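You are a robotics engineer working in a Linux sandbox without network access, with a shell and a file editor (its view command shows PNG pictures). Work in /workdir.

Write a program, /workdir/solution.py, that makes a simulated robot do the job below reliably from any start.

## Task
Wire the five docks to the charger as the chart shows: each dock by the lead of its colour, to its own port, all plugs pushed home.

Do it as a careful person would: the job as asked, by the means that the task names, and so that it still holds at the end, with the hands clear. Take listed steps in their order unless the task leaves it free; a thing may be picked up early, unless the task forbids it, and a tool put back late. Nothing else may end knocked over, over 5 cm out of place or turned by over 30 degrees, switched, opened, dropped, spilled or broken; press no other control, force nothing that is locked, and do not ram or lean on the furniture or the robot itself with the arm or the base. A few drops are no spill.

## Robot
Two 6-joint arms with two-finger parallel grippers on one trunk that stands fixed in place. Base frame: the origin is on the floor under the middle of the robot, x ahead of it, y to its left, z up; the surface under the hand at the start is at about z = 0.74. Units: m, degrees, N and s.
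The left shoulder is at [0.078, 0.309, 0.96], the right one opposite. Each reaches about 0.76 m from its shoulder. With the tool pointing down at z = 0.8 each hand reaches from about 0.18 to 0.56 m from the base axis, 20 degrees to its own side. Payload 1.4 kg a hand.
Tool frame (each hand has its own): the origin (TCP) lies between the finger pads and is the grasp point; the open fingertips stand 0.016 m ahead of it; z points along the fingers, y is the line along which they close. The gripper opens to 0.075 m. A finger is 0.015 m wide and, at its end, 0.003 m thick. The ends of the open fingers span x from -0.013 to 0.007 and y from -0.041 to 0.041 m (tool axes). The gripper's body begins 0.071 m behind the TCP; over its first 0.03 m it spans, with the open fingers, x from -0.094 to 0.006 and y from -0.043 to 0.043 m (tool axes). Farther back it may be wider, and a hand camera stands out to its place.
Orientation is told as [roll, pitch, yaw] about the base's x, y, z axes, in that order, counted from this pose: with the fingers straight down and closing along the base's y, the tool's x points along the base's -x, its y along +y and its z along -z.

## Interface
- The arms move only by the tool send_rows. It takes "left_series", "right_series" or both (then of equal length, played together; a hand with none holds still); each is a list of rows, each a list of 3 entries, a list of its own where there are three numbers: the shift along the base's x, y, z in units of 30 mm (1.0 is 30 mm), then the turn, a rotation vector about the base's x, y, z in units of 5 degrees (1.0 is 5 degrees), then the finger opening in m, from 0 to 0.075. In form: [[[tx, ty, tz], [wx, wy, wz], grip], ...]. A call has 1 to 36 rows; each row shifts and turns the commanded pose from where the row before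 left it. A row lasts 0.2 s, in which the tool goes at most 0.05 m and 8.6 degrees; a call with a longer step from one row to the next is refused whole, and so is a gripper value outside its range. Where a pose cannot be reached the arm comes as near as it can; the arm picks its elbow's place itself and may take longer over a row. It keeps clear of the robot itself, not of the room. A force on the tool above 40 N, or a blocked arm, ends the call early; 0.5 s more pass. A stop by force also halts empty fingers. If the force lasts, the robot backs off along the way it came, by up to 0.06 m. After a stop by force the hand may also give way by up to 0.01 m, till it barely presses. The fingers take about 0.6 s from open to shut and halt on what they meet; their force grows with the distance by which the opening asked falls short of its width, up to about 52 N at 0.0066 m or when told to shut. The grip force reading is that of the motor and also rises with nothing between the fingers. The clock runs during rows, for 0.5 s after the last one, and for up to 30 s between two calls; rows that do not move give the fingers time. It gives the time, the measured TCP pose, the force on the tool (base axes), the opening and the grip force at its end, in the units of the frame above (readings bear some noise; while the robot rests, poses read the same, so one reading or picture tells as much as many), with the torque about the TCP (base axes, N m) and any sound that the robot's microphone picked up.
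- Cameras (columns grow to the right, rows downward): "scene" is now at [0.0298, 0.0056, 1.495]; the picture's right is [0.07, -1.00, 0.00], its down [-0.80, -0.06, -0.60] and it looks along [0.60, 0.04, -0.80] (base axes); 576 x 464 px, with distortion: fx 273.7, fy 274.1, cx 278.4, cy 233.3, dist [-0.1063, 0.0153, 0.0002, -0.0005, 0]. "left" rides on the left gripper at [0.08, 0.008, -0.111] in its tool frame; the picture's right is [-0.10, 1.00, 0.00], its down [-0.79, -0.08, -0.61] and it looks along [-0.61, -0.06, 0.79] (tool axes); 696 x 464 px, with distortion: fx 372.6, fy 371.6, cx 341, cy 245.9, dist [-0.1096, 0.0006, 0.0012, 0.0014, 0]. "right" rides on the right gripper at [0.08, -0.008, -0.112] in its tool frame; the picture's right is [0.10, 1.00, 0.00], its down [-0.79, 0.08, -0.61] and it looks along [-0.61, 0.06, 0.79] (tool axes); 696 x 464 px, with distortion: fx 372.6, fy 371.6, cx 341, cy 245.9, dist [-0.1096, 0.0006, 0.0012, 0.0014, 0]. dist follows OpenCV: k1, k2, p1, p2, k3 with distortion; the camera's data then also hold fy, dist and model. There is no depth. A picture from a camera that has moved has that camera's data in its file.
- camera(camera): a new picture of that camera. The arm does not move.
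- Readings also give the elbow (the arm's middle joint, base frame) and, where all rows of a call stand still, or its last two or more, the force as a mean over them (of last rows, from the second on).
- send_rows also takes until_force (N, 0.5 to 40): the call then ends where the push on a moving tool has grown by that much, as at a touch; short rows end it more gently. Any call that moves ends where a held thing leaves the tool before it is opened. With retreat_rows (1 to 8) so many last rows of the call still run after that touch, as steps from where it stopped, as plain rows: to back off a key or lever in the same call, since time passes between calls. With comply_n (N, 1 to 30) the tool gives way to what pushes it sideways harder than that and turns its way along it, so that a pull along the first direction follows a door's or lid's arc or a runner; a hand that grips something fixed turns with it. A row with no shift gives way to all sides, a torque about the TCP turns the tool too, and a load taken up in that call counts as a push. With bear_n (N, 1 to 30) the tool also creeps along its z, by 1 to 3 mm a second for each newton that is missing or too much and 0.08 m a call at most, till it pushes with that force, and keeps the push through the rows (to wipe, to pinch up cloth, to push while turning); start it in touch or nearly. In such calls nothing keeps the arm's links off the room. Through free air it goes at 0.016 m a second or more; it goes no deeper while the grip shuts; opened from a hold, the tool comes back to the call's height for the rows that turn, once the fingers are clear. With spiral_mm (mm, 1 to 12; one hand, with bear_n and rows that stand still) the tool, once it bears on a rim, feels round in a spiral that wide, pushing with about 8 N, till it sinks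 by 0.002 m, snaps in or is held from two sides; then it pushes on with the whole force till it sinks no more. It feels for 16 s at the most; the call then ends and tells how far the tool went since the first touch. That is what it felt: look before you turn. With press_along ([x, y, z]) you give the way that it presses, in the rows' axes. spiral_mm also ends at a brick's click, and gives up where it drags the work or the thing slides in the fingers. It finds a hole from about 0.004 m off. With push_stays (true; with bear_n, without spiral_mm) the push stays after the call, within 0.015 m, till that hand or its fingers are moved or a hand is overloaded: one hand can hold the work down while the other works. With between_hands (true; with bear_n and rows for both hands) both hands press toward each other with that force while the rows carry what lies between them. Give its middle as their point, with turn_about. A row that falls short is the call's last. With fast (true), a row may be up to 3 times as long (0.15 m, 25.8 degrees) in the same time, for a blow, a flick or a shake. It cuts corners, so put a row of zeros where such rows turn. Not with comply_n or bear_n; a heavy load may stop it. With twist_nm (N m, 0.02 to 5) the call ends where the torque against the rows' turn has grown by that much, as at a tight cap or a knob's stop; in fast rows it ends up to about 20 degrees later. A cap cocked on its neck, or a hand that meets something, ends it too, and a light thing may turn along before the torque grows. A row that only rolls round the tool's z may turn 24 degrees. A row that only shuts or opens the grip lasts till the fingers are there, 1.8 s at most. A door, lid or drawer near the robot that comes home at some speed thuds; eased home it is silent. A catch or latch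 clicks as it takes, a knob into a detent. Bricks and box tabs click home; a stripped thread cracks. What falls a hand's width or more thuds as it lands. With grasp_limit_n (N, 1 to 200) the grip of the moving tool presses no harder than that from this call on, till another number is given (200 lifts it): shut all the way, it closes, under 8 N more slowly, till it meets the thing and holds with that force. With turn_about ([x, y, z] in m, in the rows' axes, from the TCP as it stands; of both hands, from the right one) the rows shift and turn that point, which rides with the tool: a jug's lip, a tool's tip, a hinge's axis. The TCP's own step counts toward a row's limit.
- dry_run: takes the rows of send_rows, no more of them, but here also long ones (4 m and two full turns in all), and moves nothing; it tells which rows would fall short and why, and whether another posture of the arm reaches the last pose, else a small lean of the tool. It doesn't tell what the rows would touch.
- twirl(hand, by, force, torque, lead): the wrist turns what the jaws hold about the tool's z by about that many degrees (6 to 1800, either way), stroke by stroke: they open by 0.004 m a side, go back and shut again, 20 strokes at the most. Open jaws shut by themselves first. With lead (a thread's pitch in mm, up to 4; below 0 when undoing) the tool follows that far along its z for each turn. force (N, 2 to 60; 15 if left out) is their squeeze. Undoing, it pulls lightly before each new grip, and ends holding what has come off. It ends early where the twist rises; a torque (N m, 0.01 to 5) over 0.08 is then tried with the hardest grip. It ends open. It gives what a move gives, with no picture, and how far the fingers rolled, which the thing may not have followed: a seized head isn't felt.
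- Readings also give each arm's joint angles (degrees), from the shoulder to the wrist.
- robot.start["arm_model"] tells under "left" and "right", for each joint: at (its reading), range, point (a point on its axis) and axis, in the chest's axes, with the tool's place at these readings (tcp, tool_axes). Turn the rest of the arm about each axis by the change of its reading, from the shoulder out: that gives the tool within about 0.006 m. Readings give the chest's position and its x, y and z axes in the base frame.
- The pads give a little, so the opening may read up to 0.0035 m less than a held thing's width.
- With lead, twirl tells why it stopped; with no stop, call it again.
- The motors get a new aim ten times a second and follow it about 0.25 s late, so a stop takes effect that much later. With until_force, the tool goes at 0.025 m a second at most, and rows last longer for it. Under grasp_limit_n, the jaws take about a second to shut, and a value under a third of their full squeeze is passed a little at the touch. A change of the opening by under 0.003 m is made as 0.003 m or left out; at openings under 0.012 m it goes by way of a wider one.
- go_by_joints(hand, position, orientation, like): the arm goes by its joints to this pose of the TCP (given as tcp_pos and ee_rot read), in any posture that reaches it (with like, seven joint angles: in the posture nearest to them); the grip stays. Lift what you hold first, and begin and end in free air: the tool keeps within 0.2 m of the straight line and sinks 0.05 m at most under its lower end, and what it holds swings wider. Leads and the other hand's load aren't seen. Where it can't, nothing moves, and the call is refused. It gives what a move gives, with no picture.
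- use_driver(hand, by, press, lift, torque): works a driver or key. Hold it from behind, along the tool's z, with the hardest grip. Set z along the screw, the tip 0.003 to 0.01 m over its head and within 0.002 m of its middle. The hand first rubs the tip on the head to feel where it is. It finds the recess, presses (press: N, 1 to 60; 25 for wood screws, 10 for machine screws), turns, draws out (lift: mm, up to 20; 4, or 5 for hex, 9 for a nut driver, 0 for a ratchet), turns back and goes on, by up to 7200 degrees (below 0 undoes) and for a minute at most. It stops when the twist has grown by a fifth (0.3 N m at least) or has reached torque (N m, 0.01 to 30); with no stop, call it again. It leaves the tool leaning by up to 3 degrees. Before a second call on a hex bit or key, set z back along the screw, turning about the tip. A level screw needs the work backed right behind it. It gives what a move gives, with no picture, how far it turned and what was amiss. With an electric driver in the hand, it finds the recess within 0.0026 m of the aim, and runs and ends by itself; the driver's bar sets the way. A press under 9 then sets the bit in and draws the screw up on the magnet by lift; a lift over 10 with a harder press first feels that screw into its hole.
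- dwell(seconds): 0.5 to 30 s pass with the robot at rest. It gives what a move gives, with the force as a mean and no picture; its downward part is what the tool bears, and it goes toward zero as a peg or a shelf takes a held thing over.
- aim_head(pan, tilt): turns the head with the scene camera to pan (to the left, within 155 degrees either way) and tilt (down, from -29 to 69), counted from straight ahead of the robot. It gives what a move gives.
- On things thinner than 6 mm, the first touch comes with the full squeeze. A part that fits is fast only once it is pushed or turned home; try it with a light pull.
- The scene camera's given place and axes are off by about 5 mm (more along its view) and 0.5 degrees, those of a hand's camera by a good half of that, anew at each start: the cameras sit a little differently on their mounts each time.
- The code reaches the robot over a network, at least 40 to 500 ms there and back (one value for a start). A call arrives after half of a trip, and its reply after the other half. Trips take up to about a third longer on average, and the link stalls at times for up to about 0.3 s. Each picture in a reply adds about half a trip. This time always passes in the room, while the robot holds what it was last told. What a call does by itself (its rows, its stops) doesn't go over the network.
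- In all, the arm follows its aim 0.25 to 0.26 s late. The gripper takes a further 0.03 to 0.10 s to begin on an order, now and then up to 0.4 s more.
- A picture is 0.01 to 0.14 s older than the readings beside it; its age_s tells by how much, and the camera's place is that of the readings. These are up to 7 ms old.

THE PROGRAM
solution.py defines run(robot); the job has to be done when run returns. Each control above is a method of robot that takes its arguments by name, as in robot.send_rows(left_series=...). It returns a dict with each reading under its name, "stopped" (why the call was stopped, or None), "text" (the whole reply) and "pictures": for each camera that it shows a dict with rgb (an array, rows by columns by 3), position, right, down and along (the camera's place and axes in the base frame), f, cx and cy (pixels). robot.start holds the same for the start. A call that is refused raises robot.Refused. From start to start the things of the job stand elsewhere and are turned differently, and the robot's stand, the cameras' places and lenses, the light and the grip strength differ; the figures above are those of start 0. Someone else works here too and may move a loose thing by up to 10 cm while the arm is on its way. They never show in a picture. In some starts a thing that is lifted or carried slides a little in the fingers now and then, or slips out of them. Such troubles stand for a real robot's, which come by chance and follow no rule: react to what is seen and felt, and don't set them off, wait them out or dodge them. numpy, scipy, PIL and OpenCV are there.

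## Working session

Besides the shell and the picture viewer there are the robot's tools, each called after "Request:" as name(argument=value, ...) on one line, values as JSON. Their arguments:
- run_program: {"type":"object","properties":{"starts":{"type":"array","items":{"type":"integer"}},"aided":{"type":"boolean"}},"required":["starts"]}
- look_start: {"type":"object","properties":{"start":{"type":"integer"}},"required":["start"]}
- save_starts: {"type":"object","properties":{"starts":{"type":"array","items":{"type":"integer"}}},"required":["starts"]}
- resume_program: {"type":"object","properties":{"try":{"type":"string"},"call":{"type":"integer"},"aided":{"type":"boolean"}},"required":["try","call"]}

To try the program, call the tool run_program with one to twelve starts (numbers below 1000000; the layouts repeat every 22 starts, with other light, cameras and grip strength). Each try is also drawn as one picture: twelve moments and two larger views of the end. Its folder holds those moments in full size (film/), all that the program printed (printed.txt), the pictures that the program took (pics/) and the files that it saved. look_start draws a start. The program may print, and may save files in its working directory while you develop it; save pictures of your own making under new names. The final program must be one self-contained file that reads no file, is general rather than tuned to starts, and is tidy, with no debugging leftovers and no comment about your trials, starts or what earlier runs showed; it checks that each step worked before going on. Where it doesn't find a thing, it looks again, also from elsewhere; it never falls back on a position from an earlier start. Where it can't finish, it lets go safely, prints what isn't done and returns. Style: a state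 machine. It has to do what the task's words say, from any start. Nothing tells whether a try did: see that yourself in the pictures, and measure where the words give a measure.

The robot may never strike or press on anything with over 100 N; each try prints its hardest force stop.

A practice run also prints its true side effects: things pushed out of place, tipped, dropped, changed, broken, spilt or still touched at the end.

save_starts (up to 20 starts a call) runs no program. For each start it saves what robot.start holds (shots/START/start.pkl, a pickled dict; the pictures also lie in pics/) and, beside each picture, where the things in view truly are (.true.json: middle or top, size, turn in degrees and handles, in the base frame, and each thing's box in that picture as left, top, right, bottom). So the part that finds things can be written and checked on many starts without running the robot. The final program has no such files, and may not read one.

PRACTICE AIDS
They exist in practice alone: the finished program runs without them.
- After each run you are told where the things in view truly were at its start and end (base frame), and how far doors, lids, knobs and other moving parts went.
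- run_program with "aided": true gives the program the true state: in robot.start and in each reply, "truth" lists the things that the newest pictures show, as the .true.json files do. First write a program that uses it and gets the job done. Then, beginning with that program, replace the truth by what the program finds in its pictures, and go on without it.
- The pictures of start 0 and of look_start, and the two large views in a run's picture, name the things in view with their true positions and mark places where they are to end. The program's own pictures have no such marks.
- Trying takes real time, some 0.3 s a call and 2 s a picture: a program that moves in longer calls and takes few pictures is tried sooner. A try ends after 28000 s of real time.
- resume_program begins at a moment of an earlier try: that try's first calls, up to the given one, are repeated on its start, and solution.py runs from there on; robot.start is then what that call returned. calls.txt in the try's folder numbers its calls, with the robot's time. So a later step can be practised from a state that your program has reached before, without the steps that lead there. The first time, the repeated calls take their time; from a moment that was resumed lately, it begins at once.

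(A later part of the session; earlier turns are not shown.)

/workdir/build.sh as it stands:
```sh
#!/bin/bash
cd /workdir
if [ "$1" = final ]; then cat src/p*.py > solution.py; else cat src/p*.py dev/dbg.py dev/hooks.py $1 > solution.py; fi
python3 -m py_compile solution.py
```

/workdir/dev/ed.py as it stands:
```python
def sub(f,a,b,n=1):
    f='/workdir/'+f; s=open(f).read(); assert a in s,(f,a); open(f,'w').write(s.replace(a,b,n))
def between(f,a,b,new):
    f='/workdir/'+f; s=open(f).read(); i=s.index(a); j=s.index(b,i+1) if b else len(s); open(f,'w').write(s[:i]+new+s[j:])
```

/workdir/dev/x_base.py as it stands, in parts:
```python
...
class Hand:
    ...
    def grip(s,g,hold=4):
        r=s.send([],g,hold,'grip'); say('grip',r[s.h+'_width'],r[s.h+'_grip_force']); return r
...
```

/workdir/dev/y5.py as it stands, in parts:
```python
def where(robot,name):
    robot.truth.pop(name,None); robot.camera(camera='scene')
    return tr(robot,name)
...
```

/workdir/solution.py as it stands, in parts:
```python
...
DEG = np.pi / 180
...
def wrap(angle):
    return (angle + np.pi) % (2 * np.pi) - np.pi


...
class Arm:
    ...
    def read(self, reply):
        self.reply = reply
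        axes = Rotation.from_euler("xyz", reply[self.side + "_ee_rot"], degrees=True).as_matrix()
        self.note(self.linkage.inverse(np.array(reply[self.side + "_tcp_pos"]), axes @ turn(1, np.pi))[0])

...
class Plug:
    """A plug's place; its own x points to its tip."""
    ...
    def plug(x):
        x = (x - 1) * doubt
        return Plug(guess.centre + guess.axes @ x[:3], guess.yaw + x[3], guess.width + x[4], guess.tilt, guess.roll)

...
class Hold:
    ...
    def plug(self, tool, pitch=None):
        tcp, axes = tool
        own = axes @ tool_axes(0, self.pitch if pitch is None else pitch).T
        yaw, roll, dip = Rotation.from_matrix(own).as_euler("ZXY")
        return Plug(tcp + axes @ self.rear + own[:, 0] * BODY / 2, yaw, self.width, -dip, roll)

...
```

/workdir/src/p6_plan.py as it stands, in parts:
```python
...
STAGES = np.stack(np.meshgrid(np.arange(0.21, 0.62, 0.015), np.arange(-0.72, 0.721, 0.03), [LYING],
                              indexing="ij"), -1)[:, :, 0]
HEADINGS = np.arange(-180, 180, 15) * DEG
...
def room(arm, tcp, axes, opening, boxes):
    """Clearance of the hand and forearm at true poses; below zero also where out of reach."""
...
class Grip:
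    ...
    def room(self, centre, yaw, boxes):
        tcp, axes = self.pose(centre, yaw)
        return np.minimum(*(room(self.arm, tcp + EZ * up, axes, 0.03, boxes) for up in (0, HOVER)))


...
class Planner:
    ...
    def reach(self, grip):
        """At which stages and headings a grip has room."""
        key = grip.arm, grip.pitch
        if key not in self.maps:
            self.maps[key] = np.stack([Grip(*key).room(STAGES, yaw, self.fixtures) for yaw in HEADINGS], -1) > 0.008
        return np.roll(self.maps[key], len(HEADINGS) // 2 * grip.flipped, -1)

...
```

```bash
        return sorted(self.arms, key=lambda arm: abs(arm.linkage.base[1] - point[1]))

    def head_view(self, number):
        pan, tilt = pose = HEAD_POSES[number % len(HEAD_POSES)]
        if pose != self.head_pose:
            self.robot.aim_head(pan=pan, tilt=tilt)
            self.head_pose = pose
        return View(self.robot.camera(camera="scene")["pictures"]["scene"])

    def views_of(self, point, arms, poses, most):
        """Hand views of a point, from the first few poses of each arm that have room."""
        for arm in arms:
            origin, camera = arm.camera_in_tool()
            left = most
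            for yaw, pitch, roll, distance in poses:
                axes = tool_axes(yaw * DEG, pitch * DEG, roll * DEG)
                tcp = point - axes @ (origin + distance * camera @ [0, -np.sin(17 * DEG), np.cos(17 * DEG)])
                if left and room(arm, tcp, axes, arm.grip, self.fixed()) > 0.026:
                    left -= 1
                    self.park(but=arm)
                    self.go(arm, (tcp, axes))
                    yield arm.look()

    def socket_shift(self, view, socket):
        """How far a socket shows from where the arm's model has it."""
        near = [other for other in self.survey.sockets
                if other.in_dock == socket.in_dock and length(other.point - socket.point) < 0.04]
        shift, score = face_shift(view, near, self.eyes[view.arm].masks(view).max(-1).astype(np.float32))
        if score < 0.3:
            raise Setback("the socket does not show")
        return shift

    # -- states: finding things

    def find_layout(self):
        self.park()
        self.looks += 1
        head = self.head_view(self.looks - 1)
        charger, docks, self.white = find_fixtures(head)
        self.fixtures = fixture_boxes(charger, docks)
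        self.survey = Survey(self.arms, head, charger, docks)
        return self.measure_sockets

    def measure_sockets(self):
        survey, views = self.survey, {arm: [] for arm in self.arms}
        for arm in self.arms:
            docks = sorted(survey.docks, key=lambda dock: abs(dock.point[1] - arm.linkage.base[1]))
            docks = [dock for dock in docks if dock is docks[0] or dock.point[1] * arm.linkage.base[1] > 0]
            for target in docks + [survey.ports[COUNT // 2]]:
                group = [target] if target.in_dock else survey.ports
                for yaw, pitch, roll, distance in SURVEY_POSES:
                    poses = [(yaw * share, pitch - lower, roll, distance)
                             for share in (1, 0.6, 0.3) for lower in (0, 8, 16, 24)]
                    for view in self.views_of(target.point, [arm], poses, 1):
                        reach = 0.015 if not target.in_dock else 0.025 if len(views[arm]) > 1 else 0.042
                        if survey.sight(arm, view, group, reach):
                            views[arm].append(view)
                            survey.fit()
                            survey.sight(arm, view, [s for s in survey.docks if s not in group], 0.008)
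            if len(views[arm]) < 4:
                raise Setback(f"the {arm.side} hand sees too few sockets")
            survey.find_fingertips(arm, views[arm])
        self.park()
        survey.fit()
        if min(len(socket.sightings) for socket in survey.sockets) < 2:
            raise Setback("a socket was not found")
        for socket in survey.sockets:
            socket.learn_face()
        feet = np.array([socket.point for socket in survey.sockets]) - EZ * (SOCKET_HEIGHT - TABLE)
        self.fixtures = fixture_boxes(feet[COUNT + COUNT // 2], feet[:COUNT])
        self.planner, self.survey_views = Planner(self.arms, self.fixtures), views
        return self.read_chart

    def read_chart(self):
        survey, names, numbers, tints = self.survey, [], [], []
        for number in range(len(HEAD_POSES)):
            head = self.head_view(number)
            rows = next(filter(None, (chart_rows(board, self.white) for board in chart_boards(head, self.white))), None)
            if rows is None:
                continue
            tints.append([row[0] for row in rows])
            names.append(likeness([row[1] for row in rows], [dock.label for dock in survey.docks], (110, 16)))
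            numbers.append(likeness([row[2] for row in rows], [port.label for port in survey.ports], (16, 22)))
            (docks, sure_name), (ports, sure_number) = best_match(np.mean(names, 0)), best_match(np.mean(numbers, 0))
            if min(sure_name, sure_number) > 0.18 / len(names):
                break
        else:
            raise Setback("the chart cannot be read")
        colours = np.mean(tints, 0)
        self.eyes = {"head": Eye(self.white, table_tint(survey.head)[0], colours)}
        for arm, views in self.survey_views.items():
            faces = [view.sample(view.rgb, face_grid(dock.point - EZ * 0.008, 0.02, 0.008, 0))
                     for dock in survey.docks for owner, view, _ in dock.sightings if owner is arm]
            self.eyes[arm] = Eye(np.median(tint(faces), (0, 1, 2)), table_tint(*views)[0], colours)
        for lead, (dock, port) in enumerate(zip(docks, ports)):
            name = colour_name(colours[lead])
            print(f"chart: the {name} lead joins dock {dock + 1} and port {port + 1}, from the left")
            flat = End(lead, "flat", survey.ports[port], f"the {name} lead's charger plug")
            small = End(lead, "small", survey.docks[dock], f"the {name} lead's dock plug")
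            flat.other, small.other = small, flat
            self.ends += [flat, small]
        self.looks = 0
        return self.choose

    def follow_lead(self, flat, small):
        """Tells from the head's view which of a lead's loose plugs now lies where."""
        def cost(plugs):
            moved = sum(0.4 if new is None else 0 if end.plug is None else min(length(new.centre - end.place), 0.35)
                        for end, new in zip(loose, plugs))
            both = len(plugs) == 2 and None not in plugs
            return moved + 0.05 * sum(map(seen.index, plugs)) + (0.1 * (plugs[0].width < plugs[1].width) if both else 0)

        loose = [end for end in (flat, small) if not end.seated]
        seen, cord = self.table.plugs[flat.lead] + [None, None], self.table.cord(flat.lead)
        plugs = min(itertools.permutations(seen, len(loose)), key=cost)
        for end, plug in sorted(zip(loose, plugs), key=lambda pair: pair[1] is None):
            if plug is None and len(cord) and (end.plug is None or length(cord - end.place).min() > 0.04):
                plug = Plug(cord[length(cord - end.other.place).argmax()], 0, WIDTH[end.kind])
            end.plug = plug or end.plug
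        if len(loose) == 2 and flat.plug and small.plug:
            flat.crossed = small.crossed = (small.place - flat.place) @ flat.span < 0

    def choose(self):
        """Looks the table over and picks the plug to deal with next."""
        self.park()
        for arm in self.arms:
            if any("pop" in sound for sound in arm.heard):
                for end in self.ends:
                    end.doubted = end.seated
            arm.heard.clear()
        if any(end.doubted for end in self.ends):
            return self.inspect
        self.table = Tabletop(self.survey.place_head(self.head_view(self.looks)), self.eyes["head"], self.fixed())
        for flat, small in zip(self.ends[::2], self.ends[1::2]):
            self.follow_lead(flat, small)
        return self.take_next

    def take_next(self):
        ends = [end for end in self.ends if not end.seated and end.tries < MOST_TRIES]
        if ends:
            self.end, self.inspected = min(ends, key=End.rank), False
            return self.locate
        if self.inspected:
            return self.finish
        for end in self.ends:
            end.doubted = end.seated
        self.inspected = True
        return self.inspect

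    def spot(self, view, near, reach):
        """Notes the loose plugs of the lead at hand that a view shows; tells if the wanted one is there."""
        end, eye = self.end, self.eyes[view.arm]
        plugs = [plug for plug in plugs_in_view(view, eye.cover(view, end.lead), near, reach)
                 if not end.other.seated or length(plug.centre - end.other.place) > 0.05]
        for plug in sorted(plugs, key=lambda plug: length(plug.centre - end.place)):
            if plug.kind == end.kind or end.other.seated:
                end.plug, self.around = plug, Surroundings(view, eye.masks(view), end.lead, plug)
                return True
        if plugs and length(plugs[0].centre - end.place) < length(plugs[0].centre - end.other.place):
            end.plug, end.other.plug = end.other.plug, plugs[0]
        return False

    def locate(self):
        """Finds the plug exactly, from above."""
        end = self.end
        end.tries += 1
        end.fumbles += 1
        guess = end.plug
        if guess is not None:
            pushers = self.planner.pushers(end.home)
            arms = [grip.arm for grip in self.planner.open_grips(guess, self.fixed())
                    if grip.can_push and grip.arm in pushers and not end.needs_tow][:1]
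            arms += [arm for arm in self.nearest_first(guess.centre) if arm not in arms]
            for view in self.views_of(guess.centre, arms, LOOK_POSES, 2):
                if self.spot(view, guess.centre, 0.12):
                    return self.plan
                if end.plug is not guess:
                    return self.choose
        return self.search

    def search(self):
        """Looks along the table for a plug that is not where it was thought to be."""
        end = self.end
        self.looks += 1
        if end.fumbles % 2:
            middle = np.mean([socket.point for socket in self.survey.sockets], 0) * [1, 1, 0] - EX * 0.1 + EZ * LYING
            for near in middle + np.outer(np.linspace(-0.5, 0.5, 6), EY):
                for view in self.views_of(near, self.nearest_first(near)[:1], LOOK_POSES[-3:], 1):
                    if self.spot(view, near, 0.19):
                        return self.locate if end.tries < MOST_TRIES else self.choose
        return self.tug

    # -- states: taking a plug

    def stage_cost(self):
        """For each stage and heading, how badly it suits the plug at hand."""
        end, other = self.end, self.end.other
        moves, from_other = STAGES - end.place, STAGES - other.place
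        cost = self.table.hazard(STAGES, end.lead) + 20 * (length(from_other) - LEASH + 0.03).clip(0) * other.seated
        if end.needs_tow:
            lane = sum(ahead.crossed and ahead.socket.in_dock and length(ahead.span) > length(end.span) + 1e-6
                       for ahead in self.ends)
            cost += 4 * abs(STAGES[..., 0] - other.socket.point[0] + 0.09 + 0.055 * lane)
            cost += 2 * abs(STAGES[..., 1] - end.socket.point[1] - 0.5 * np.sign(end.span[1]))
        else:
            cost += length(moves) + 0.5 * (-moves @ end.plug.axes[:, 0]).clip(0) + 0.5 * length(STAGES - end.home.centre)
        bend = abs(wrap(HEADINGS - np.arctan2(from_other[..., 1:2], from_other[..., :1])))
        return cost[..., None] + 1.5 * (1 - self.planner.readiness(end.home)) + 0.05 * bend

    def plan(self):
        """Takes the plug straight home if a grip allows, else first to a better place."""
        end, around = self.end, self.around
        grips = self.planner.open_grips(end.plug, self.fixed())
        if (around.covered or around.pinned or not grips) and not end.waiting and end.rank()[2] < 3:
            end.waiting, end.tries, end.fumbles = True, end.tries - 1, end.fumbles - 1
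            return self.take_next
        if around.covered or not grips or end.fumbles > 2:
            return self.tug
        steep = [grip for grip in grips if grip.steep]
        direct = [grip for grip in grips if grip.can_push and grip.arm in self.planner.pushers(end.home)]
        if direct and not end.needs_tow and not (steep and (around.flanked or end.fumbles > 1)):
            self.grip, self.stage = direct[0], None
        else:
            self.grip, self.stage = self.planner.cheapest(steep or grips, end.plug, self.stage_cost(), self.fixed())
        return self.grasp

    def grasp(self):
        end, grip, arm = self.end, self.grip, self.grip.arm
        self.park(but=arm)
        arm.grip = WIDTH[end.kind] + 0.012
        tcp, axes = grip.pose(end.plug.centre, end.plug.yaw)
        self.go(arm, (tcp + EZ * HOVER, axes))
        arm.move((tcp + EZ * 0.025, axes), step=0.015)
        view = arm.look()
        plug, error = fit_plug(view, self.eyes[arm].cover(view, end.lead), end.plug,
                               [0.0003, 0.005, 0.002, 3 * DEG, 0.001], glare=not grip.steep)
        if error > 0.3:
            raise Setback(f"{end.name} does not lie where it was seen")
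        tcp, axes = grip.pose(plug.centre, plug.yaw)
        arm.move((tcp + EZ * 0.015, axes), (tcp, axes), step=0.008, free=False)
        arm.set_grip(0, 4)
        if not 0.009 < arm.width < WIDTH[end.kind] + 0.001 or (arm.width < WIDTH[end.kind] - 0.003 and not self.stage):
            raise Setback(f"the fingers closed to {arm.width} m on {end.name}")
        end.plug, plug.width = plug, WIDTH[end.kind]
        self.hold = Hold(plug, arm.pose)
        arm.move((arm.pose[0] + EZ * 0.04, axes), step=0.015, free=False)
        self.moved()
        return self.set_aside if self.stage else self.carry

    def moved(self):
        """After a lead has been moved, what lay in the way may be free."""
        self.end.fumbles = 0
        for end in self.ends:
            end.waiting = False

    def put_down(self, arm, tcp, axes):
        self.go(arm, (tcp + EZ * 0.04, axes))
        arm.move((tcp + EZ * 0.001, axes), step=0.012, free=False)
        self.hold = None
        arm.set_grip(arm.width + 0.016)
        arm.move((tcp + EZ * HOVER, axes), step=0.02)

    def set_aside(self):
        end = self.end
        self.put_down(self.grip.arm, *self.grip.pose(self.stage.centre, self.stage.yaw))
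        end.plug = self.stage
        if end.needs_tow or end.tries >= MOST_TRIES:
            end.towed = True
            return self.choose
        return self.locate

    def tug(self):
        """Draws a plug that cannot be seen or taken into the open, by its cord."""
        end, cord = self.end, self.table.cord(self.end.lead)
        grips = [grip for grip in self.planner.grips if grip.pitch == 0]
        cost = self.table.hazard(cord, end.lead) + abs(length(cord - end.place) - 0.08)
        cost += 10 * (0.12 - length(cord - end.other.place)).clip(0) + 10 * (0.05 - gap(cord[:, None], 0, self.fixed())).clip(0)
        if not len(cord):
            raise Setback(f"neither {end.name} nor its cord shows")
        near = cord[cost.argmin()]
        for view in self.views_of(near, self.nearest_first(near), LOOK_POSES, 1):
            point, direction = cord_in_view(view, self.eyes[view.arm].masks(view), end.lead, near)
            break
        else:
            raise Setback(f"no hand can look at the cord of {end.name}")
        direction *= np.sign(direction @ (end.place - point))
        piece = Plug(point - EZ * 0.002, np.arctan2(direction[1], direction[0]), 0.004)
        to_plug, moves = end.place - STAGES, STAGES - point
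        cost = (self.table.hazard(STAGES, end.lead) / 2 + length(moves)
                + 5 * (length(end.place - point) + 0.08 - length(to_plug)).clip(0)
                + 3 * (0.1 - gap(STAGES[..., None, :], 0, self.fixed())).clip(0)
                + 20 * (length(STAGES - end.other.place) - max(length(point - end.other.place), 0.25)).clip(0) * end.other.seated)
        cost = cost[..., None] + 0.1 * abs(wrap(HEADINGS - np.arctan2(to_plug[..., 1:2], to_plug[..., :1])))
        grips = [grip for grip in grips if grip.room(piece.centre, piece.yaw, self.fixed()) > 0.004]
        grip, stage = self.planner.cheapest(grips, piece, cost, self.fixed())
        arm = grip.arm
        self.park(but=arm)
        arm.grip = 0.022
        tcp, axes = grip.pose(piece.centre - EZ * 0.001, piece.yaw)
        self.go(arm, (tcp + EZ * HOVER, axes))
        arm.move((tcp + EZ * 0.015, axes), (tcp, axes), step=0.01, free=False)
        arm.set_grip(0, 4)
        if not 0.001 < arm.width < 0.006:
            raise Setback(f"the fingers closed to {arm.width} m on the cord of {end.name}")
        arm.move((tcp + EZ * 0.04, axes), step=0.015, free=False)
        self.put_down(arm, *grip.pose(stage.centre, stage.yaw))
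        self.moved()
        return self.choose

    # -- states: plugging in

    def see_hold(self):
        """Looks how the plug sits in the hand; gives the view."""
        arm = self.grip.arm
        view = arm.look()
        if arm.width < 0.008 or self.hold.refit(view, self.eyes[arm], self.end.lead) > 0.35:
            raise Setback(f"{self.end.name} is not in the hand as it should be")
        return view

    def facing(self, tip):
        """The tool's pose that holds the plug straight with its tip at a point."""
        axes = tool_axes(0, np.clip(self.hold.pitch, *PITCH_RANGE))
        return tip - self.hold.plug((np.zeros(3), axes)).tip, axes

    def back_off(self, tcp, axes, most):
        """How far, up to some most, the hand has room to draw back from a pose."""
        backs = np.arange(most, 0.005, -0.003)
        clear = room(self.grip.arm, tcp - np.outer(backs[:-1], EX), axes, 0.02, self.fixtures) > 0
        return backs[np.argmax(np.r_[clear, True])]

    def carry(self):
        end, arm = self.end, self.grip.arm
        self.rounds = 0
        tcp, axes = self.facing(end.socket.point)
        goal = tcp - EX * self.back_off(tcp, axes, 0.03) + EZ * 0.008
        if end.crossed and end.other.seated:
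            high = (goal + end.other.place) / 2 * [1, 1, 0] - EX * 0.11 + EZ * (TABLE + 0.22)
            if room(arm, high, axes, 0.02, self.obstacles(arm)) > 0.02:
                self.go(arm, (high, axes))
        self.go(arm, (goal, axes))
        if length(arm.pose[0] - goal) > 0.025:
            raise Setback(f"{end.name} is held back by its cord")
        self.see_hold()
        return self.align

    def miss(self):
        """How far the plug's tip is from the socket across its face, as the hand's camera sees it."""
        socket, view = self.end.socket, self.see_hold()
        tip = view.on_plane(view.project(self.hold.plug(view.tool).tip), 0, socket.point[0])
        return tip - socket.point - self.socket_shift(view, socket) - EZ * AIM_HEIGHTS[self.rounds]

    def align(self):
        """Taps the socket's face with the plug's tip till it lands in the socket's mouth."""
        arm, point = self.grip.arm, self.end.socket.point
        if not self.rounds:
            self.aim = self.facing(point)
        tcp, axes = self.aim
        back = self.back_off(tcp, axes, 0.02)
        for tap in range(10):
            arm.move((tcp - EX * back, axes), step=0.012, free=False)
            arm.travel(np.linspace(tcp - EX * back * 0.8, tcp + EX * 0.002, 6), np.array([axes] * 6),
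                       force=(np.outer([0, 0, 0, 0, 1, 2.5], EX), point), hold=3)
            miss = self.miss()
            if abs(self.hold.pitch - np.clip(self.hold.pitch, *PITCH_RANGE)) > 3 * DEG and tap:
                raise Setback(f"{self.end.name} sits askew in the hand")
            if abs(miss).max() < 0.001 + 0.00005 * tap:
                self.aim = tcp, axes
                return self.push
            if not tap and not self.rounds:
                short = np.clip(arm.pose[0][0] - tcp[0], -0.005, 0.005)
                miss -= short * (EX + EZ * 0.7 * (short > 0))
            tcp = tcp - miss * (1 if abs(miss).max() > 0.003 else 0.7)
            if abs(self.hold.plug((tcp, axes)).tilt) > 3 * DEG:
                tcp, axes = self.facing(self.hold.plug((tcp, axes)).tip)
            if length(tcp - self.facing(point)[0]) > 0.025:
                break
        raise Setback(f"{self.end.name} does not come to its socket")

    def push(self):
        """Pushes in strokes of growing force till the plug snaps home."""
        arm, point = self.grip.arm, self.end.socket.point
        tcp, axes = self.aim
        mouth = self.hold.plug(arm.pose).tip[0]
        for force, rocking in STROKES:
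            heard = len(arm.heard)
            pushes = np.r_[np.linspace(0.25, 1, 8), np.ones(6), 0.7, 0.4, 0.1, 0] * force
            rocks = turn(1, np.r_[np.zeros(7), np.sin(np.arange(1, 7) * np.pi / 3), np.zeros(5)] * rocking * DEG)
            arm.follow(point + rocks @ (tcp - point) + EX * 0.006, rocks @ axes, (np.outer(pushes, EX), point), hold=0)
            if any("snap" in sound for sound in arm.heard[heard:]):
                return self.release
            if abs(self.miss()).max() > 0.002 and self.hold.plug(arm.pose).tip[0] < mouth + 0.003:
                break
        self.rounds += 1
        if self.rounds < len(AIM_HEIGHTS):
            return self.align
        raise Setback(f"{self.end.name} does not snap home")

    def release(self):
        arm = self.grip.arm
        tcp, axes = arm.pose
        arm.follow(tcp[None], axes[None], hold=2, free=False)
        self.hold, self.end.seated, self.end.plug = None, True, None
        arm.set_grip(arm.width + 0.012)
        arm.move((tcp + [-0.01, 0, 0.045], axes), step=0.02, free=False)
        arm.settle()
        print(f"{self.end.name} is home")
        return self.choose

    # -- states: checks, trouble and the end

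    def is_home(self, view, end):
        guess = end.home
        guess.centre += self.socket_shift(view, end.socket)
        plug, error = fit_plug(view, self.eyes[view.arm].cover(view, end.lead), guess, [0.003, 0.001, 0, 0, 0], glare=True)
        return error < 0.35 and plug.centre[0] > guess.centre[0] - 0.004

    def inspect(self):
        """Looks at each seated plug that may have been pulled out."""
        for end in sorted(self.ends, key=lambda end: end.socket.point[1]):
            if end.doubted:
                end.doubted = end.seated = False
                for view in self.views_of(end.home.centre, self.nearest_first(end.home.centre), LOOK_POSES[5:], 2):
                    end.seated = self.is_home(view, end)
                    for near in self.ends:
                        if near.doubted and length(near.home.centre - end.home.centre) < 0.1:
                            near.doubted = not self.is_home(view, near)
                    if end.seated:
                        break
                else:
                    print(f"{end.name} has come out")
        return self.choose

    def let_go(self):
        """Sets down what a hand holds, opens the fingers and lifts the hands off the table."""
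        if self.hold is not None and self.grip.arm.width > 0.004:
            arm = self.grip.arm
            try:
                tcp, axes = arm.pose
                if tcp[2] > TABLE + 0.022:
                    arm.move((tcp - EX * self.back_off(tcp, axes, 0.03), axes), step=0.012, free=False)
                    arm.settle()
                    self.put_down(arm, *self.grip.pose(self.end.plug.centre, self.end.plug.yaw))
            except (Setback, self.robot.Refused) as trouble:
                print(f"setting down: {trouble}")
        self.hold = None
        for arm in self.arms:
            if arm.grip < 0.005:
                arm.set_grip(arm.width + 0.016)
            if arm.pose[0][2] < TABLE + HOVER:
                arm.move((arm.pose[0] + EZ * 0.045, arm.pose[1]), step=0.015, free=False)
            arm.settle()

    def recover(self):
        self.let_go()
        return self.choose if self.ends else self.find_layout

    def finish(self):
        try:
            self.let_go()
            self.park()
        except (Setback, self.robot.Refused) as trouble:
            print(f"finish: {trouble}")
        left = [end.name for end in self.ends if not end.seated] if self.ends else ["all the wiring"]
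        print("not done: " + ", ".join(left) if left else "all five docks are wired")


def run(robot):
    Wiring(robot).run()
E
cat > dev/hooks.py <<'E'

import time, traceback
LOG=[]
S0=np.c_[np.array([[.485,.38],[.485,.29],[.565,-.25],[.485,-.39],[.485,-.48]]+[[.565,.067-.036*k] for k in range(5)]),[.774]*10]
def nm(end): return end.name.split()[1][0].upper()+end.kind[0]
def TR(w,end):
    return w.robot.truth.get(f"{end.name.split()[1]} {end.kind} plug")
def cmp(w,end,p):
    t=TR(w,end); s='at %s yaw %.0f w %.1f'%(p.centre.round(3)[:2],p.yaw/DEG,p.width*1e3)
    if not t: return s
    d=(p.centre-np.array(t['centre']))@turn(2,p.yaw)*1e3
    return s+' |err %s yaw %.0f ttilt %d'%(d.round(0),wrap(p.yaw-(t['yaw']+90)*DEG)/DEG,t['tilt']-90)
def slim(v):
    u=copy.copy(v); u.arm=getattr(getattr(v,'arm',None),'side','head'); u.rgb=cv2.imencode('.png',v.rgb)[1]; return u.__dict__
_fit=fit_plug
def fit_plug(*a,**k):
    p,e=_fit(*a,**k); fit_plug.err=e; fit_plug.plug=p; fit_plug.guess=a[2]; fit_plug.view=a[0]; return p,e
_fs=face_shift
def face_shift(*a):
    r=_fs(*a); face_shift.r=r; return r
class Dev(Wiring):
    def run(self):
        self.t0=time.time()
        for name in 'find_layout measure_sockets read_chart choose locate search plan grasp set_aside tug carry align push release recover finish inspect'.split():
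            setattr(self,name,self.logged(name,getattr(self,name)))
        try: Wiring.run(self)
        except Exception: say(traceback.format_exc()); raise
        finally:
            keep=dict(log=LOG,models={a.side:a.model for a in self.arms},start={k:v for k,v in self.robot.start.items()})
            if self.ends:
                keep['eyes']={getattr(k,'side',k):e.__dict__ for k,e in self.eyes.items()}
                keep['sockets']=[dict(point=s.point,face=s.face,in_dock=s.in_dock) for s in self.survey.sockets]
            pickle.dump(keep,open('log.pkl','wb'))
            say('END calls',self.robot.n,'sim %.0f'%self.robot.clock,'real %.0f'%(time.time()-self.t0),'cpu %.0f'%time.process_time(),'setbacks',self.setbacks,'seated',sum(e.seated for e in self.ends))
    def rec(self,what,view,end=None,**k):
        e=end or self.end
        LOG.append(dict(what=what,view=slim(view),n=self.robot.n,**(dict(lead=e.lead,kind=e.kind,truth=TR(self,e),socket=e.socket.point) if e else {}),
                        **{a:(b.__dict__.copy() if isinstance(b,Plug) else b) for a,b in k.items()}))
    def head_view(self,n):
        v=Wiring.head_view(self,n)
        if self.ends: self.rec('head',self.survey.place_head(v),boxes=self.fixed(),all=dict(self.robot.truth))
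        return v
    def logged(self,name,f):
        def g():
            say('--',name,'#%d'%self.robot.n,'t=%.0f'%self.robot.clock,nm(self.end) if self.end else '')
            if self.robot.clock>getattr(self,'LIMIT',2200) and name=='choose': say('TIME LIMIT'); return None
            fit_plug.view=None
            try: r=f()
            except (Setback,self.robot.Refused) as t:
                say('!! SETBACK',t); raise
            finally:
                if name=='grasp' and fit_plug.view:
                    say('    low %.2f'%fit_plug.err,cmp(self,self.end,fit_plug.plug),'width',self.grip.arm.width)
                    self.rec('low',fit_plug.view,guess=fit_plug.guess,plug=fit_plug.plug)
            e=self.end
            if name=='measure_sockets':
                P=np.array([s.point for s in self.survey.sockets]); c=P[7]-S0[7]; self.S=S0+np.r_[np.round(c[:2]/.05)*.05,0]
                say('socket err %.1f'%(abs(P-self.S).max()*1e3),[len(s.sightings) for s in self.survey.sockets])
            if name=='locate' and r.__name__=='plan': say('   ',cmp(self,e,e.plug),*[k.upper() for k,v in self.around.__dict__.items() if v])
            if name=='plan' and r.__name__=='grasp':
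                g=self.grip; say('    grip',g.arm.side,round(g.pitch/DEG),'flip'*g.flipped,*(['stage',self.stage.centre[:2],round(self.stage.yaw/DEG)] if self.stage else []),'tow'*int(e.needs_tow))
            return r
        g.__name__=name
        return g
    def spot(self,view,near,reach):
        r=Wiring.spot(self,view,near,reach); self.rec('top',view,near=near,reach=reach,**(dict(plug=self.end.plug) if r else {}))
        if not r: say('    notseen near',near[:2].round(2),'true',(TR(self,self.end) or {}).get('centre'))
        return r
    def see_hold(self):
        g=self.hold.plug(self.grip.arm.pose); fit_plug.view=None
        try: return Wiring.see_hold(self)
        finally:
            if fit_plug.view:
                p=self.hold.plug(fit_plug.view.tool); t=TR(self,self.end)
                self.rec('hold',fit_plug.view,guess=g,plug=p)
                say('    hold #%d %.2f'%(self.robot.n,fit_plug.err),(self.hold.rear*1e3).round(1),'lp %.0f'%(self.hold.pitch/DEG),'tilt %.0f'%(p.tilt/DEG),'true',t and t['tilt']-90)
    def is_home(self,view,end):
        r=Wiring.is_home(self,view,end); self.rec('home',view,end,guess=fit_plug.guess,plug=fit_plug.plug)
        say('   ',nm(end),'%.2f %.1f'%(fit_plug.err,(fit_plug.plug.centre-fit_plug.guess.centre)[0]*1e3),'' if r else 'OUT'); return r
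    def miss(self):
        m=Wiring.miss(self); t=TR(self,self.end); true=None
        if t:
            tip=np.array(t['centre'])+0.023*np.array([1,np.sin((t['yaw']+90)*DEG),np.sin((t['tilt']-90)*DEG)])
            true=((tip-self.S[length(self.S-self.end.socket.point).argmin()])*1e3).round(1)
        say('      miss',(m[1:]*1e3).round(1),'true',true,'shift',(face_shift.r[0][1:]*1e3).round(1),'score %.2f'%face_shift.r[1]); return m
def run(robot):
    Dev(Rec(robot)).run()
E
cat > dev/brief.py <<'E'
import sys,re
# brief.py run [from_call] [to_call] [-v]
V='-v' in sys.argv; A=[a for a in sys.argv if a!='-v']
L=open(f'/workdir/runs/{A[1]}/say.txt').read().split('\n')
lo=int(A[2]) if len(A)>2 else 0; hi=int(A[3]) if len(A)>3 else 1e9
n=0; out=''
for l in L:
    m=re.match(r'-- (\w+) #(\d+) t=\d+ ?(\w*)',l)
    if m: n=int(m[2])
    if not lo<=n<=hi: continue
    l=re.sub(r"the (\w+) lead's (\w)\w+ plug",lambda m:m[1][0].upper()+{'d':'s','c':'f'}[m[2]],l)
    l=re.sub(r' +',' ',l).replace('[ ','[').replace(' ]',']').replace('. ',' ').replace('.]',']')
    l=re.sub(r'stopped in row (\d+) \((\w)\w+ hand\): ',r'r\1 \2 ',l); l=re.sub(r' \(the readings.*|; the commanded.*','',l).replace('HEARD ','*').replace('the force on the tool passed its limit at ','')
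    if m:
        if m[1]=='locate': out+=f'\n{m[3]} #{n}'
        elif V or m[1] in('search','tug','inspect','finish','recover','align'): out+=f' {m[1]}#{n}'
        elif m[1]=='push': out+=' push'
    elif V: out+=' '+l
    elif l.startswith(' hold #'): pass
    elif l.startswith(' miss'): out+=' '+re.search(r'miss (\[.*?\])',l)[1]
    elif l.startswith(' low'): out+=' '+re.sub(r' at .*width','',l)
    else: out+=' '+re.sub(r' \|err.*ttilt 0| \|err.*(?= ttilt)','',l)
print(re.sub(' +',' ',out))
E
python3 - <<'E'
exec(open('/workdir/dev/ed.py').read())
sub('dev/data.py',"v.arm=D['arms'].get(v.arm)","v.arm=D['arms'].get(v.arm); r.setdefault('held',r.get('what')=='hold')")
E
./build.sh && cat > tmp/t1.py <<'E'
exec(open('/workdir/dev/data.py').read())
import time
D=loadlog('029_start1'); arms=list(D['arms'].values())
S0=np.c_[np.array([[.485,.38],[.485,.29],[.565,-.25],[.485,-.39],[.485,-.48]]+[[.565,.067-.036*k] for k in range(5)]),[.74]*10]
for d in [(0,0),(0,.15),(-.1,0),(-.05,.15),(0,-.05)]:
    S=S0+[*d,0]; t=time.time(); P=Planner(arms,fixture_boxes(S[7],S[:5])); home=Plug(S[5]+[-.0135,0,.034],0,.017)
    r=P.readiness(home); print(d,[a.side for a in P.pushers(home)],time.time()-t)
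    for x in (.395,.34):
        i=abs(STAGES[:,0,0]-x-d[0]).argmin(); j=abs(STAGES[0,:,1]-.54-d[1]).argmin()
        print(STAGES[i,j,:2],'ready',r[i,j,14:22].round(1),'reach0',P.reach(Grip(arms[0],0))[i,j,14:22]*1,P.reach(Grip(arms[0],0,True))[i,j,14:22]*1)
E
python3 tmp/t1.py
```

```text
(0, 0) ['left', 'right'] 1.8411109447479248
[0.39 0.54] ready [1.  1.  1.  1.  0.9 0.7 0.5 0.3] reach0 [1 1 1 1 1 1 1 1] [0 0 0 0 0 1 1 1]
[0.345 0.54 ] ready [1.  1.  1.  1.  1.  0.9 0.7 0.5] reach0 [1 1 1 1 1 1 1 1] [0 0 0 0 0 1 1 1]
(0, 0.15) ['left'] 0.7903158664703369
[0.39 0.69] ready [1.  1.  1.  1.  0.9 0.7 0.5 0.3] reach0 [0 0 0 0 0 0 0 1] [0 0 0 0 0 0 1 1]
[0.345 0.69 ] ready [1.  1.  1.  1.  1.  1.  0.8 0.6] reach0 [1 0 0 1 1 1 1 1] [0 0 0 0 0 0 1 1]
(-0.1, 0) ['left', 'right'] 1.556656837463379
[0.3  0.54] ready [0.6 0.6 0.8 0.9 0.8 0.7 0.5 0.3] reach0 [1 1 1 1 1 1 1 1] [0 0 0 0 0 1 1 1]
[0.24 0.54] ready [0.2 0.2 0.3 0.5 0.7 0.8 0.7 0.6] reach0 [1 0 1 1 1 1 1 1] [0 0 0 0 0 0 1 1]
(-0.05, 0.15) ['left'] 0.8240594863891602
[0.345 0.69 ] ready [1.  1.  1.  1.  0.9 0.8 0.6 0.4] reach0 [1 0 0 1 1 1 1 1] [0 0 0 0 0 0 1 1]
[0.285 0.69 ] ready [1.  1.  1.  1.  1.  1.  1.  0.8] reach0 [1 1 1 1 1 1 1 1] [0 0 0 0 0 0 0 1]
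(0, -0.05) ['left', 'right'] 1.58201265335083
[0.39 0.48] ready [1.  1.  1.  1.  0.9 0.7 0.5 0.3] reach0 [1 1 1 1 1 1 1 1] [0 0 0 0 1 1 1 1]
[0.345 0.48 ] ready [0.9 0.9 1.  1.  0.9 0.7 0.5 0.3] reach0 [1 1 1 1 1 1 1 1] [0 0 0 0 0 1 1 1]
```

```bash
cd /workdir && python3 - <<'E'
exec(open('dev/ed.py').read())
between('src/p6_plan.py','            if sum(other.arm is grip.arm','        if not options:','''            turns = abs(wrap(HEADINGS + np.pi * grip.flipped) - wrap(plug.yaw + np.pi * grip.flipped))
            total = np.where(self.reach(grip) & (turns < 170 * DEG), cost + 0.04 * turns + 0.05 * grip.pitch, np.inf)
            for at in zip(*np.unravel_index(np.argsort(total, None)[:40], total.shape)):
                if np.isfinite(total[at]) and grip.room(STAGES[at[:2]], HEADINGS[at[2]], boxes) > 0.006:
                    options.append((total[at], grip, Plug(STAGES[at[:2]], HEADINGS[at[2]], plug.width)))
                    break
''')
E
./build.sh; python3 -m pyflakes solution.py 2>/dev/null | head
```

```text
(no output)
```

Request:
run_program(starts=[1,3,8,15], aided=true)

```text
start 1: the program ran to its end; ended at 833 s after 374 calls; force stops 0; side effects: none; picture: runs/030_start1/film.png
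truly, at the start (base frame, m): blue lead middle [0.378, -0.005, 0.742]; blue flat plug middle [0.368, 0.24, 0.745], turned 2.0 degrees; blue small plug middle [0.388, -0.251, 0.745], turned -178.0 degrees; green lead middle [0.285, -0.116, 0.742]; green flat plug middle [0.306, 0.128, 0.745], turned -3.0 degrees; green small plug middle [0.27, -0.36, 0.745], turned 175.0 degrees; pink lead middle [0.44, -0.035, 0.742]; pink flat plug middle [0.448, 0.211, 0.745], turned -2.0 degrees; pink small plug middle [0.433, -0.281, 0.745], turned 178.0 degrees; yellow lead middle [0.292, -0.004, 0.743]; yellow flat plug middle [0.274, 0.235, 0.745], turned -3.0 degrees; yellow small plug middle [0.313, -0.243, 0.745], turned 180.0 degrees; red lead middle [0.349, -0.084, 0.742]; red flat plug middle [0.349, 0.162, 0.745], turned 0.0 degrees; red small plug middle [0.349, -0.329, 0.745], turned -180.0 degrees; cordless flosser middle [0.483, 0.29, 0.881], turned -90.0 degrees
truly, at the end (base frame, m): blue lead middle [0.381, 0.204, 0.755]; blue flat plug middle [0.501, 0.031, 0.774], turned 89.0 degrees; blue small plug middle [0.421, 0.38, 0.774], turned -89.0 degrees; green lead middle [0.384, 0.159, 0.757]; green flat plug middle [0.501, 0.067, 0.774], turned 90.0 degrees; green small plug middle [0.42, 0.29, 0.774], turned -91.0 degrees; pink lead middle [0.38, -0.137, 0.755]; pink flat plug middle [0.501, -0.041, 0.775], turned -90.0 degrees; pink small plug middle [0.501, -0.25, 0.774], turned -90.0 degrees; yellow lead middle [0.39, -0.192, 0.758]; yellow flat plug middle [0.501, -0.005, 0.774], turned -89.0 degrees; yellow small plug middle [0.421, -0.39, 0.774], turned -91.0 degrees; red lead middle [0.402, -0.275, 0.763]; red flat plug middle [0.501, -0.077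, 0.775], turned -89.0 degrees; red small plug middle [0.42, -0.48, 0.774], turned -91.0 degrees; cordless nail buffer middle [0.483, -0.48, 0.861], turned -90.0 degrees
chart: the blue lead joins dock 1 and port 2, from the left
chart: the green lead joins dock 2 and port 1, from the left
chart: the pink lead joins dock 3 and port 4, from the left
chart: the yellow lead joins dock 4 and port 3, from the left
chart: the red lead joins dock 5 and port 5, from the left
the red lead's dock plug is home
the pink lead's dock plug is home
the red lead's charger plug is home
the yellow lead's dock plug is home
the yellow lead's charger plug is home
the pink lead's charger plug is home
the blue lead's dock plug is home
the blue lead's charger plug is home
the green lead's dock plug is home
the green lead's charger plug is home
all five docks are wired

start 3: the program ran to its end; ended at 867 s after 370 calls; force stops 0; side effects: none; picture: runs/030_start3/film.png
truly, at the start (base frame, m): blue lead middle [0.387, 0.136, 0.742]; blue flat plug middle [0.378, 0.382, 0.745], turned 2.0 degrees; blue small plug middle [0.394, -0.11, 0.745], turned -178.0 degrees; green lead middle [0.294, -0.012, 0.742]; green flat plug middle [0.288, 0.234, 0.745], turned 2.0 degrees; green small plug middle [0.301, -0.256, 0.745], turned -178.0 degrees; pink lead middle [0.442, 0.018, 0.742]; pink flat plug middle [0.457, 0.264, 0.745], turned -3.0 degrees; pink small plug middle [0.427, -0.227, 0.745], turned 177.0 degrees; yellow lead middle [0.363, 0.132, 0.745]; yellow flat plug middle [0.33, 0.368, 0.745], turned 6.0 degrees; yellow small plug middle [0.336, -0.096, 0.746], turned 162.0 degrees; red lead middle [0.361, -0.041, 0.742]; red flat plug middle [0.361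, 0.197, 0.745], turned -3.0 degrees; red small plug middle [0.375, -0.28, 0.745], turned -178.0 degrees; cordless flosser middle [0.483, 0.39, 0.881], turned -90.0 degrees
truly, at the end (base frame, m): blue lead middle [0.378, 0.3, 0.756]; blue flat plug middle [0.501, 0.131, 0.774], turned 90.0 degrees; blue small plug middle [0.421, 0.48, 0.774], turned -89.0 degrees; green lead middle [0.345, 0.258, 0.757]; green flat plug middle [0.501, 0.167, 0.774], turned -90.0 degrees; green small plug middle [0.418, 0.39, 0.773], turned -89.0 degrees; pink lead middle [0.38, -0.035, 0.753]; pink flat plug middle [0.501, 0.059, 0.774], turned -90.0 degrees; pink small plug middle [0.501, -0.15, 0.773], turned -90.0 degrees; yellow lead middle [0.39, -0.091, 0.757]; yellow flat plug middle [0.501, 0.095, 0.774], turned -89.0 degrees; yellow small plug middle [0.421, -0.29, 0.774], turned -91.0 degrees; red lead middle [0.4, -0.175, 0.768]; red flat plug middle [0.501, 0.023, 0.774], turned -89.0 degrees; red small plug middle [0.42, -0.38, 0.774], turned -91.0 degrees; cordless toothbrush middle [0.483, 0.48, 0.883], turned -90.0 degrees
chart: the blue lead joins dock 1 and port 2, from the left
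chart: the green lead joins dock 2 and port 1, from the left
chart: the pink lead joins dock 3 and port 4, from the left
chart: the yellow lead joins dock 4 and port 3, from the left
chart: the red lead joins dock 5 and port 5, from the left
the red lead's dock plug is home
the pink lead's dock plug is home
the yellow lead's dock plug is home
the yellow lead's charger plug is home
the red lead's charger plug is home
the pink lead's charger plug is home
the blue lead's dock plug is home
the blue lead's charger plug is home
the green lead's dock plug is home
the green lead's charger plug is home
all five docks are wired

start 8: the program ran to its end; ended at 982 s after 482 calls; force stops 0; side effects: none; picture: runs/030_start8/film.png
truly, at the start (base frame, m): blue lead middle [0.406, 0.111, 0.742]; blue flat plug middle [0.403, 0.357, 0.745], turned 1.0 degrees; blue small plug middle [0.409, -0.135, 0.745], turned -179.0 degrees; green lead middle [0.32, 0.006, 0.742]; green flat plug middle [0.265, 0.243, 0.745], turned 23.0 degrees; green small plug middle [0.35, -0.236, 0.745], turned -172.0 degrees; pink lead middle [0.462, 0.104, 0.742]; pink flat plug middle [0.465, 0.35, 0.745], turned -1.0 degrees; pink small plug middle [0.459, -0.142, 0.745], turned 179.0 degrees; yellow lead middle [0.319, 0.126, 0.743]; yellow flat plug middle [0.301, 0.368, 0.745], turned 11.0 degrees; yellow small plug middle [0.324, -0.118, 0.745], turned -180.0 degrees; red lead middle [0.362, 0.105, 0.742]; red flat plug middle [0.364, 0.351, 0.745], turned 0.0 degrees; red small plug middle [0.361, -0.14, 0.745], turned 180.0 degrees; cordless foot file middle [0.483, -0.24, 0.86], turned -90.0 degrees
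truly, at the end (base frame, m): blue lead middle [0.377, 0.349, 0.756]; blue flat plug middle [0.5, 0.181, 0.774], turned 89.0 degrees; blue small plug middle [0.421, 0.53, 0.774], turned -89.0 degrees; green lead middle [0.346, 0.306, 0.76]; green flat plug middle [0.501, 0.217, 0.775], turned -90.0 degrees; green small plug middle [0.42, 0.44, 0.774], turned -90.0 degrees; pink lead middle [0.38, 0.013, 0.754]; pink flat plug middle [0.501, 0.109, 0.775], turned -90.0 degrees; pink small plug middle [0.501, -0.1, 0.774], turned -90.0 degrees; yellow lead middle [0.39, -0.042, 0.756]; yellow flat plug middle [0.501, 0.145, 0.774], turned -89.0 degrees; yellow small plug middle [0.421, -0.24, 0.773], turned -91.0 degrees; red lead middle [0.399, -0.123, 0.766]; red flat plug middle [0.501, 0.073, 0.774], turned -89.0 degrees; red small plug middle [0.42, -0.329, 0.774], turned -92.0 degrees; cordless toothbrush middle [0.483, 0.53, 0.883], turned -90.0 degrees
chart: the blue lead joins dock 1 and port 2, from the left
chart: the green lead joins dock 2 and port 1, from the left
chart: the pink lead joins dock 3 and port 4, from the left
chart: the yellow lead joins dock 4 and port 3, from the left
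chart: the red lead joins dock 5 and port 5, from the left
the red lead's dock plug is home
the yellow lead's dock plug is home
the pink lead's dock plug is home
the red lead's charger plug is home
grasp: the fingers closed to 0.0 m on the yellow lead's charger plug
grasp: the fingers closed to 0.0 m on the yellow lead's charger plug
the yellow lead's charger plug is home
the pink lead's charger plug is home
the blue lead's dock plug is home
the blue lead's charger plug is home
the green lead's dock plug is home
the green lead's charger plug is home
all five docks are wired

start 15: the program ran to its end; ended at 992 s after 447 calls; force stops 5, the hardest at 40 N; side effects: none; picture: runs/030_start15/film.png
truly, at the start (base frame, m): blue lead middle [0.403, 0.058, 0.742]; blue flat plug middle [0.405, 0.304, 0.745], turned -1.0 degrees; blue small plug middle [0.4, -0.188, 0.745], turned 179.0 degrees; green lead middle [0.272, 0.092, 0.742]; green flat plug middle [0.276, 0.338, 0.745], turned -1.0 degrees; green small plug middle [0.268, -0.153, 0.745], turned 179.0 degrees; pink lead middle [0.468, 0.06, 0.742]; pink flat plug middle [0.482, 0.305, 0.745], turned -3.0 degrees; pink small plug middle [0.454, -0.186, 0.745], turned 177.0 degrees; yellow lead middle [0.315, 0.097, 0.742]; yellow flat plug middle [0.311, 0.343, 0.745], turned 1.0 degrees; yellow small plug middle [0.318, -0.149, 0.745], turned -179.0 degrees; red lead middle [0.383, -0.01, 0.742]; red flat plug middle [0.381, 0.236, 0.745], turned 1.0 degrees; red small plug middle [0.386, -0.255, 0.745], turned -179.0 degrees; cordless flosser middle [0.483, 0.39, 0.881], turned -90.0 degrees
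truly, at the end (base frame, m): blue lead middle [0.381, 0.303, 0.756]; blue flat plug middle [0.501, 0.131, 0.775], turned 90.0 degrees; blue small plug middle [0.421, 0.48, 0.774], turned -89.0 degrees; green lead middle [0.346, 0.259, 0.758]; green flat plug middle [0.501, 0.167, 0.774], turned -90.0 degrees; green small plug middle [0.42, 0.39, 0.773], turned -90.0 degrees; pink lead middle [0.38, -0.035, 0.754]; pink flat plug middle [0.501, 0.059, 0.774], turned -90.0 degrees; pink small plug middle [0.501, -0.15, 0.774], turned -90.0 degrees; yellow lead middle [0.39, -0.091, 0.757]; yellow flat plug middle [0.501, 0.095, 0.774], turned -90.0 degrees; yellow small plug middle [0.421, -0.29, 0.774], turned -91.0 degrees; red lead middle [0.402, -0.175, 0.762]; red flat plug middle [0.501, 0.023, 0.774], turned -89.0 degrees; red small plug middle [0.42, -0.38, 0.774], turned -91.0 degrees; cordless toothbrush middle [0.483, 0.48, 0.883], turned -90.0 degrees
chart: the blue lead joins dock 1 and port 2, from the left
chart: the green lead joins dock 2 and port 1, from the left
chart: the pink lead joins dock 3 and port 4, from the left
chart: the yellow lead joins dock 4 and port 3, from the left
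chart: the red lead joins dock 5 and port 5, from the left
the red lead's dock plug is home
the pink lead's dock plug is home
the red lead's charger plug is home
the yellow lead's dock plug is home
grasp: the right arm stopped: stopped in row 3 (right hand): the force on the tool passed its limit at 40 N (the readings are from after the stop); the commanded pose is now the measured one
the yellow lead's charger plug is home
the pink lead's charger plug is home
the blue lead's dock plug is home
the blue lead's charger plug is home
the green lead's dock plug is home
the green lead's charger plug is home
all five docks are wired
```

```bash
cd /workdir; for k in 1 3; do python3 dev/brief.py 030_start$k | cut -c1-330; done
```

```text
 socket err 1.5 [6, 7, 7, 7, 6, 6, 8, 8, 8, 6]
Rs #64 at [0.35 -0.332] yaw -90 w 11.9 grip right 43 low 0.02 0.012 align#74 [0.5 2.2] [-0.6 0.4] push *snap
Ys #86 at [0.313 -0.244] yaw -91 w 13.1 FLANKED PINNED
Ps #88 at [0.433 -0.282] yaw -92 w 12.4 grip right 43 low 0.02 0.012 align#98 [0.2 -0.1] push *snap
Ys #107 at [0.313 -0.244] yaw -91 w 13.2 FLANKED PINNED
Gf #109 at [0.308 0.127] yaw 87 w 16.2 grip left 0 flip stage [0.3 0.54] 105 tow low 0.01 0.016
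Ys #124 at [0.313 -0.244] yaw -91 w 13.1 FLANKED PINNED
Bf #126 at [0.369 0.24] yaw 92 w 15.7 grip left 0 stage [0.345 0.54] 75 tow low 0.01 0.0162
Ys #141 at [0.313 -0.244] yaw -91 w 13.1 FLANKED PINNED
Rf #143 at [0.336 -0.054] yaw 82 w 16.2 FLANKED grip right 0 stage [0.36 -0.09] 90 low 0.01 0.016
Rf #155 at [0.358 -0.089] yaw 82 w 16.1 grip right 43 low 0.01 0.016 align#165 [-0.3 0.6] push [-0.6 1.3] *snap
Ys #176 at [0.32 -0.245] yaw -86 w 12.2 grip right 0 stage [0.36 -0.27] -45 low 0.01 0.012
Ys #188 at [0.358 -0.274] yaw -49 w 12.3 grip right 43 low 0.02 0.012 align#198 [0.3 -0.2] push *snap
Yf #207 at [0.28 0.034] yaw 114 w 16.4 ttilt -9 FLANKED grip right 0 stage [0.345 0] 105 low 0.02 0.016
Yf #219 at [0.345 0.006] yaw 84 w 16.2 grip right 43 low 0.02 0.016 align#229 [0 0.3] push *snap
Pf #238 at [0.441 0.172] yaw 80 w 16.5 grip right 43 low 0.01 0.016 align#249 [1.9 2.2] [-1.3 -2.4] [0.9 4.1] [-0.6 0.9] push [-0.3 1.9] *snap
Bs #269 at [0.366 0.06] yaw -82 w 12.3 grip left 43 low 0.06 0.012 align#279 [0.2 -0.1] push *snap
Bf #288 at [0.356 0.556] yaw 55 w 16.4 grip left 43 low 0.03 0.016 align#299 [3.2 -0] [0 0] push [0.7 0.9] *snap
Gs #313 at [0.279 -0.009] yaw -112 w 12.5 grip left 43 low 0.10 0.012 align#323 [0.6 3.1] [0.1 0.2] push *snap
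Gf #335 at [0.309 0.472] yaw 74 w 16.2 grip left 43 low 0.06 0.016 align#346 [2.4 -3.6] [-3.4 5.8] [0.5 -0] push *snap inspect#361 Rs 0.06 0.4 Ys 0.05 -0.1 Ps 0.06 0.3 Rf 0.03 0.5 Pf 0.07 0.7 Yf 0.03 0.2 Bf 0.03 -0.3 Gf 0.03 -0.5 Gs 0.07 1.4 Bs 0.10 0.8 finish#374 END calls 374 sim 832 real 1032 cpu 65 setbacks 0 seated 10 
 socket err 1.4 [6, 7, 8, 7, 6, 6, 8, 8, 8, 6]
Rs #64 at [0.377 -0.281] yaw -88 w 11.9 grip right 43 low 0.02 0.0121 align#74 [-0.5 -0] push *snap
Ys #83 at [0.329 -0.122] yaw -94 w 12.4 PINNED
Ps #85 at [0.428 -0.227] yaw -93 w 12.2 grip right 0 flip stage [0.45 -0.15] -45 low 0.01 0.0121
Ps #97 at [0.449 -0.157] yaw -54 w 12.4 ttilt -7 grip right 43 low 0.06 0.0121 align#107 [0.5 4.4] [0.2 -0.3] push *snap
Ys #119 at [0.329 -0.122] yaw -94 w 12.4 PINNED
Gf #121 at [0.29 0.234] yaw 92 w 16.2 grip left 0 stage [0.3 0.66] 90 tow low 0.01 0.016
Ys #136 at [0.33 -0.122] yaw -93 w 12.4 grip left 15 stage [0.36 -0.15] -30 low 0.01 0.0117
Ys #149 at [0.361 -0.155] yaw -44 w 12.1 ttilt -1 grip right 43 low 0.02 0.0121 align#160 [0.4 0.6] push *snap
Bf #169 at [0.379 0.383] yaw 91 w 15.6 grip left 0 stage [0.345 0.63] 75 tow low 0.01 0.016
Rf #183 at [0.294 0.049] yaw 98 w 16.2 PINNED
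Yf #185 at [0.331 0.126] yaw 85 w 16.1 grip right 43 low 0.03 0.016 align#195 [-0.4 0.4] push *snap
Rf #204 at [0.294 0.049] yaw 98 w 16.3 grip right 43 low 0.04 0.016 align#214 [-0.7 0.4] push *snap
Pf #223 at [0.463 0.279] yaw 77 w 16.3 grip left 43 low 0.03 0.016 align#233 [1.8 1.3] [0.3 0.4] push [0.3 1.4] *snap
Bs #247 at [0.377 0.145] yaw -82 w 12.2 grip left 43 low 0.06 0.0121 align#257 [0.5 -0.4] push *snap
Bf #266 at [0.356 0.633] yaw 48 w 16.3 grip left 43 low 0.04 0.0164 align#277 [1.3 -0] [-0.1 0.6] push [0.6 1] *snap
Gs #291 at [0.314 0.168] yaw -90 w 12.2 grip left 43 low 0.06 0.0121 align#301 [-0 2.9] [0.4 1] push [0.1 -2.7] align#309 [0.5 3] [-0.2 -1.9] [-1.3 -1.2] [1.1 1.4] [-0.9 -1.2] push [-0.5 1.3] *snap
Gf #332 at [0.301 0.677] yaw 45 w 16.5 grip left 43 low 0.06 0.016 align#343 [-1.6 3.5] [-1 0.1] push [0.2 1] *snap inspect#357 Rs 0.06 0.2 Ys 0.05 0.4 Ps 0.06 -0.5 Rf 0.03 0.3 Pf 0.04 -0.2 Yf 0.03 0.0 Bf 0.03 0.3 Gf 0.03 0.3 Gs 0.06 -1.3 Bs 0.15 0.1 finish#370 END calls 370 sim 866 real 1052 cpu 63 setbacks 0 seated 10 
```

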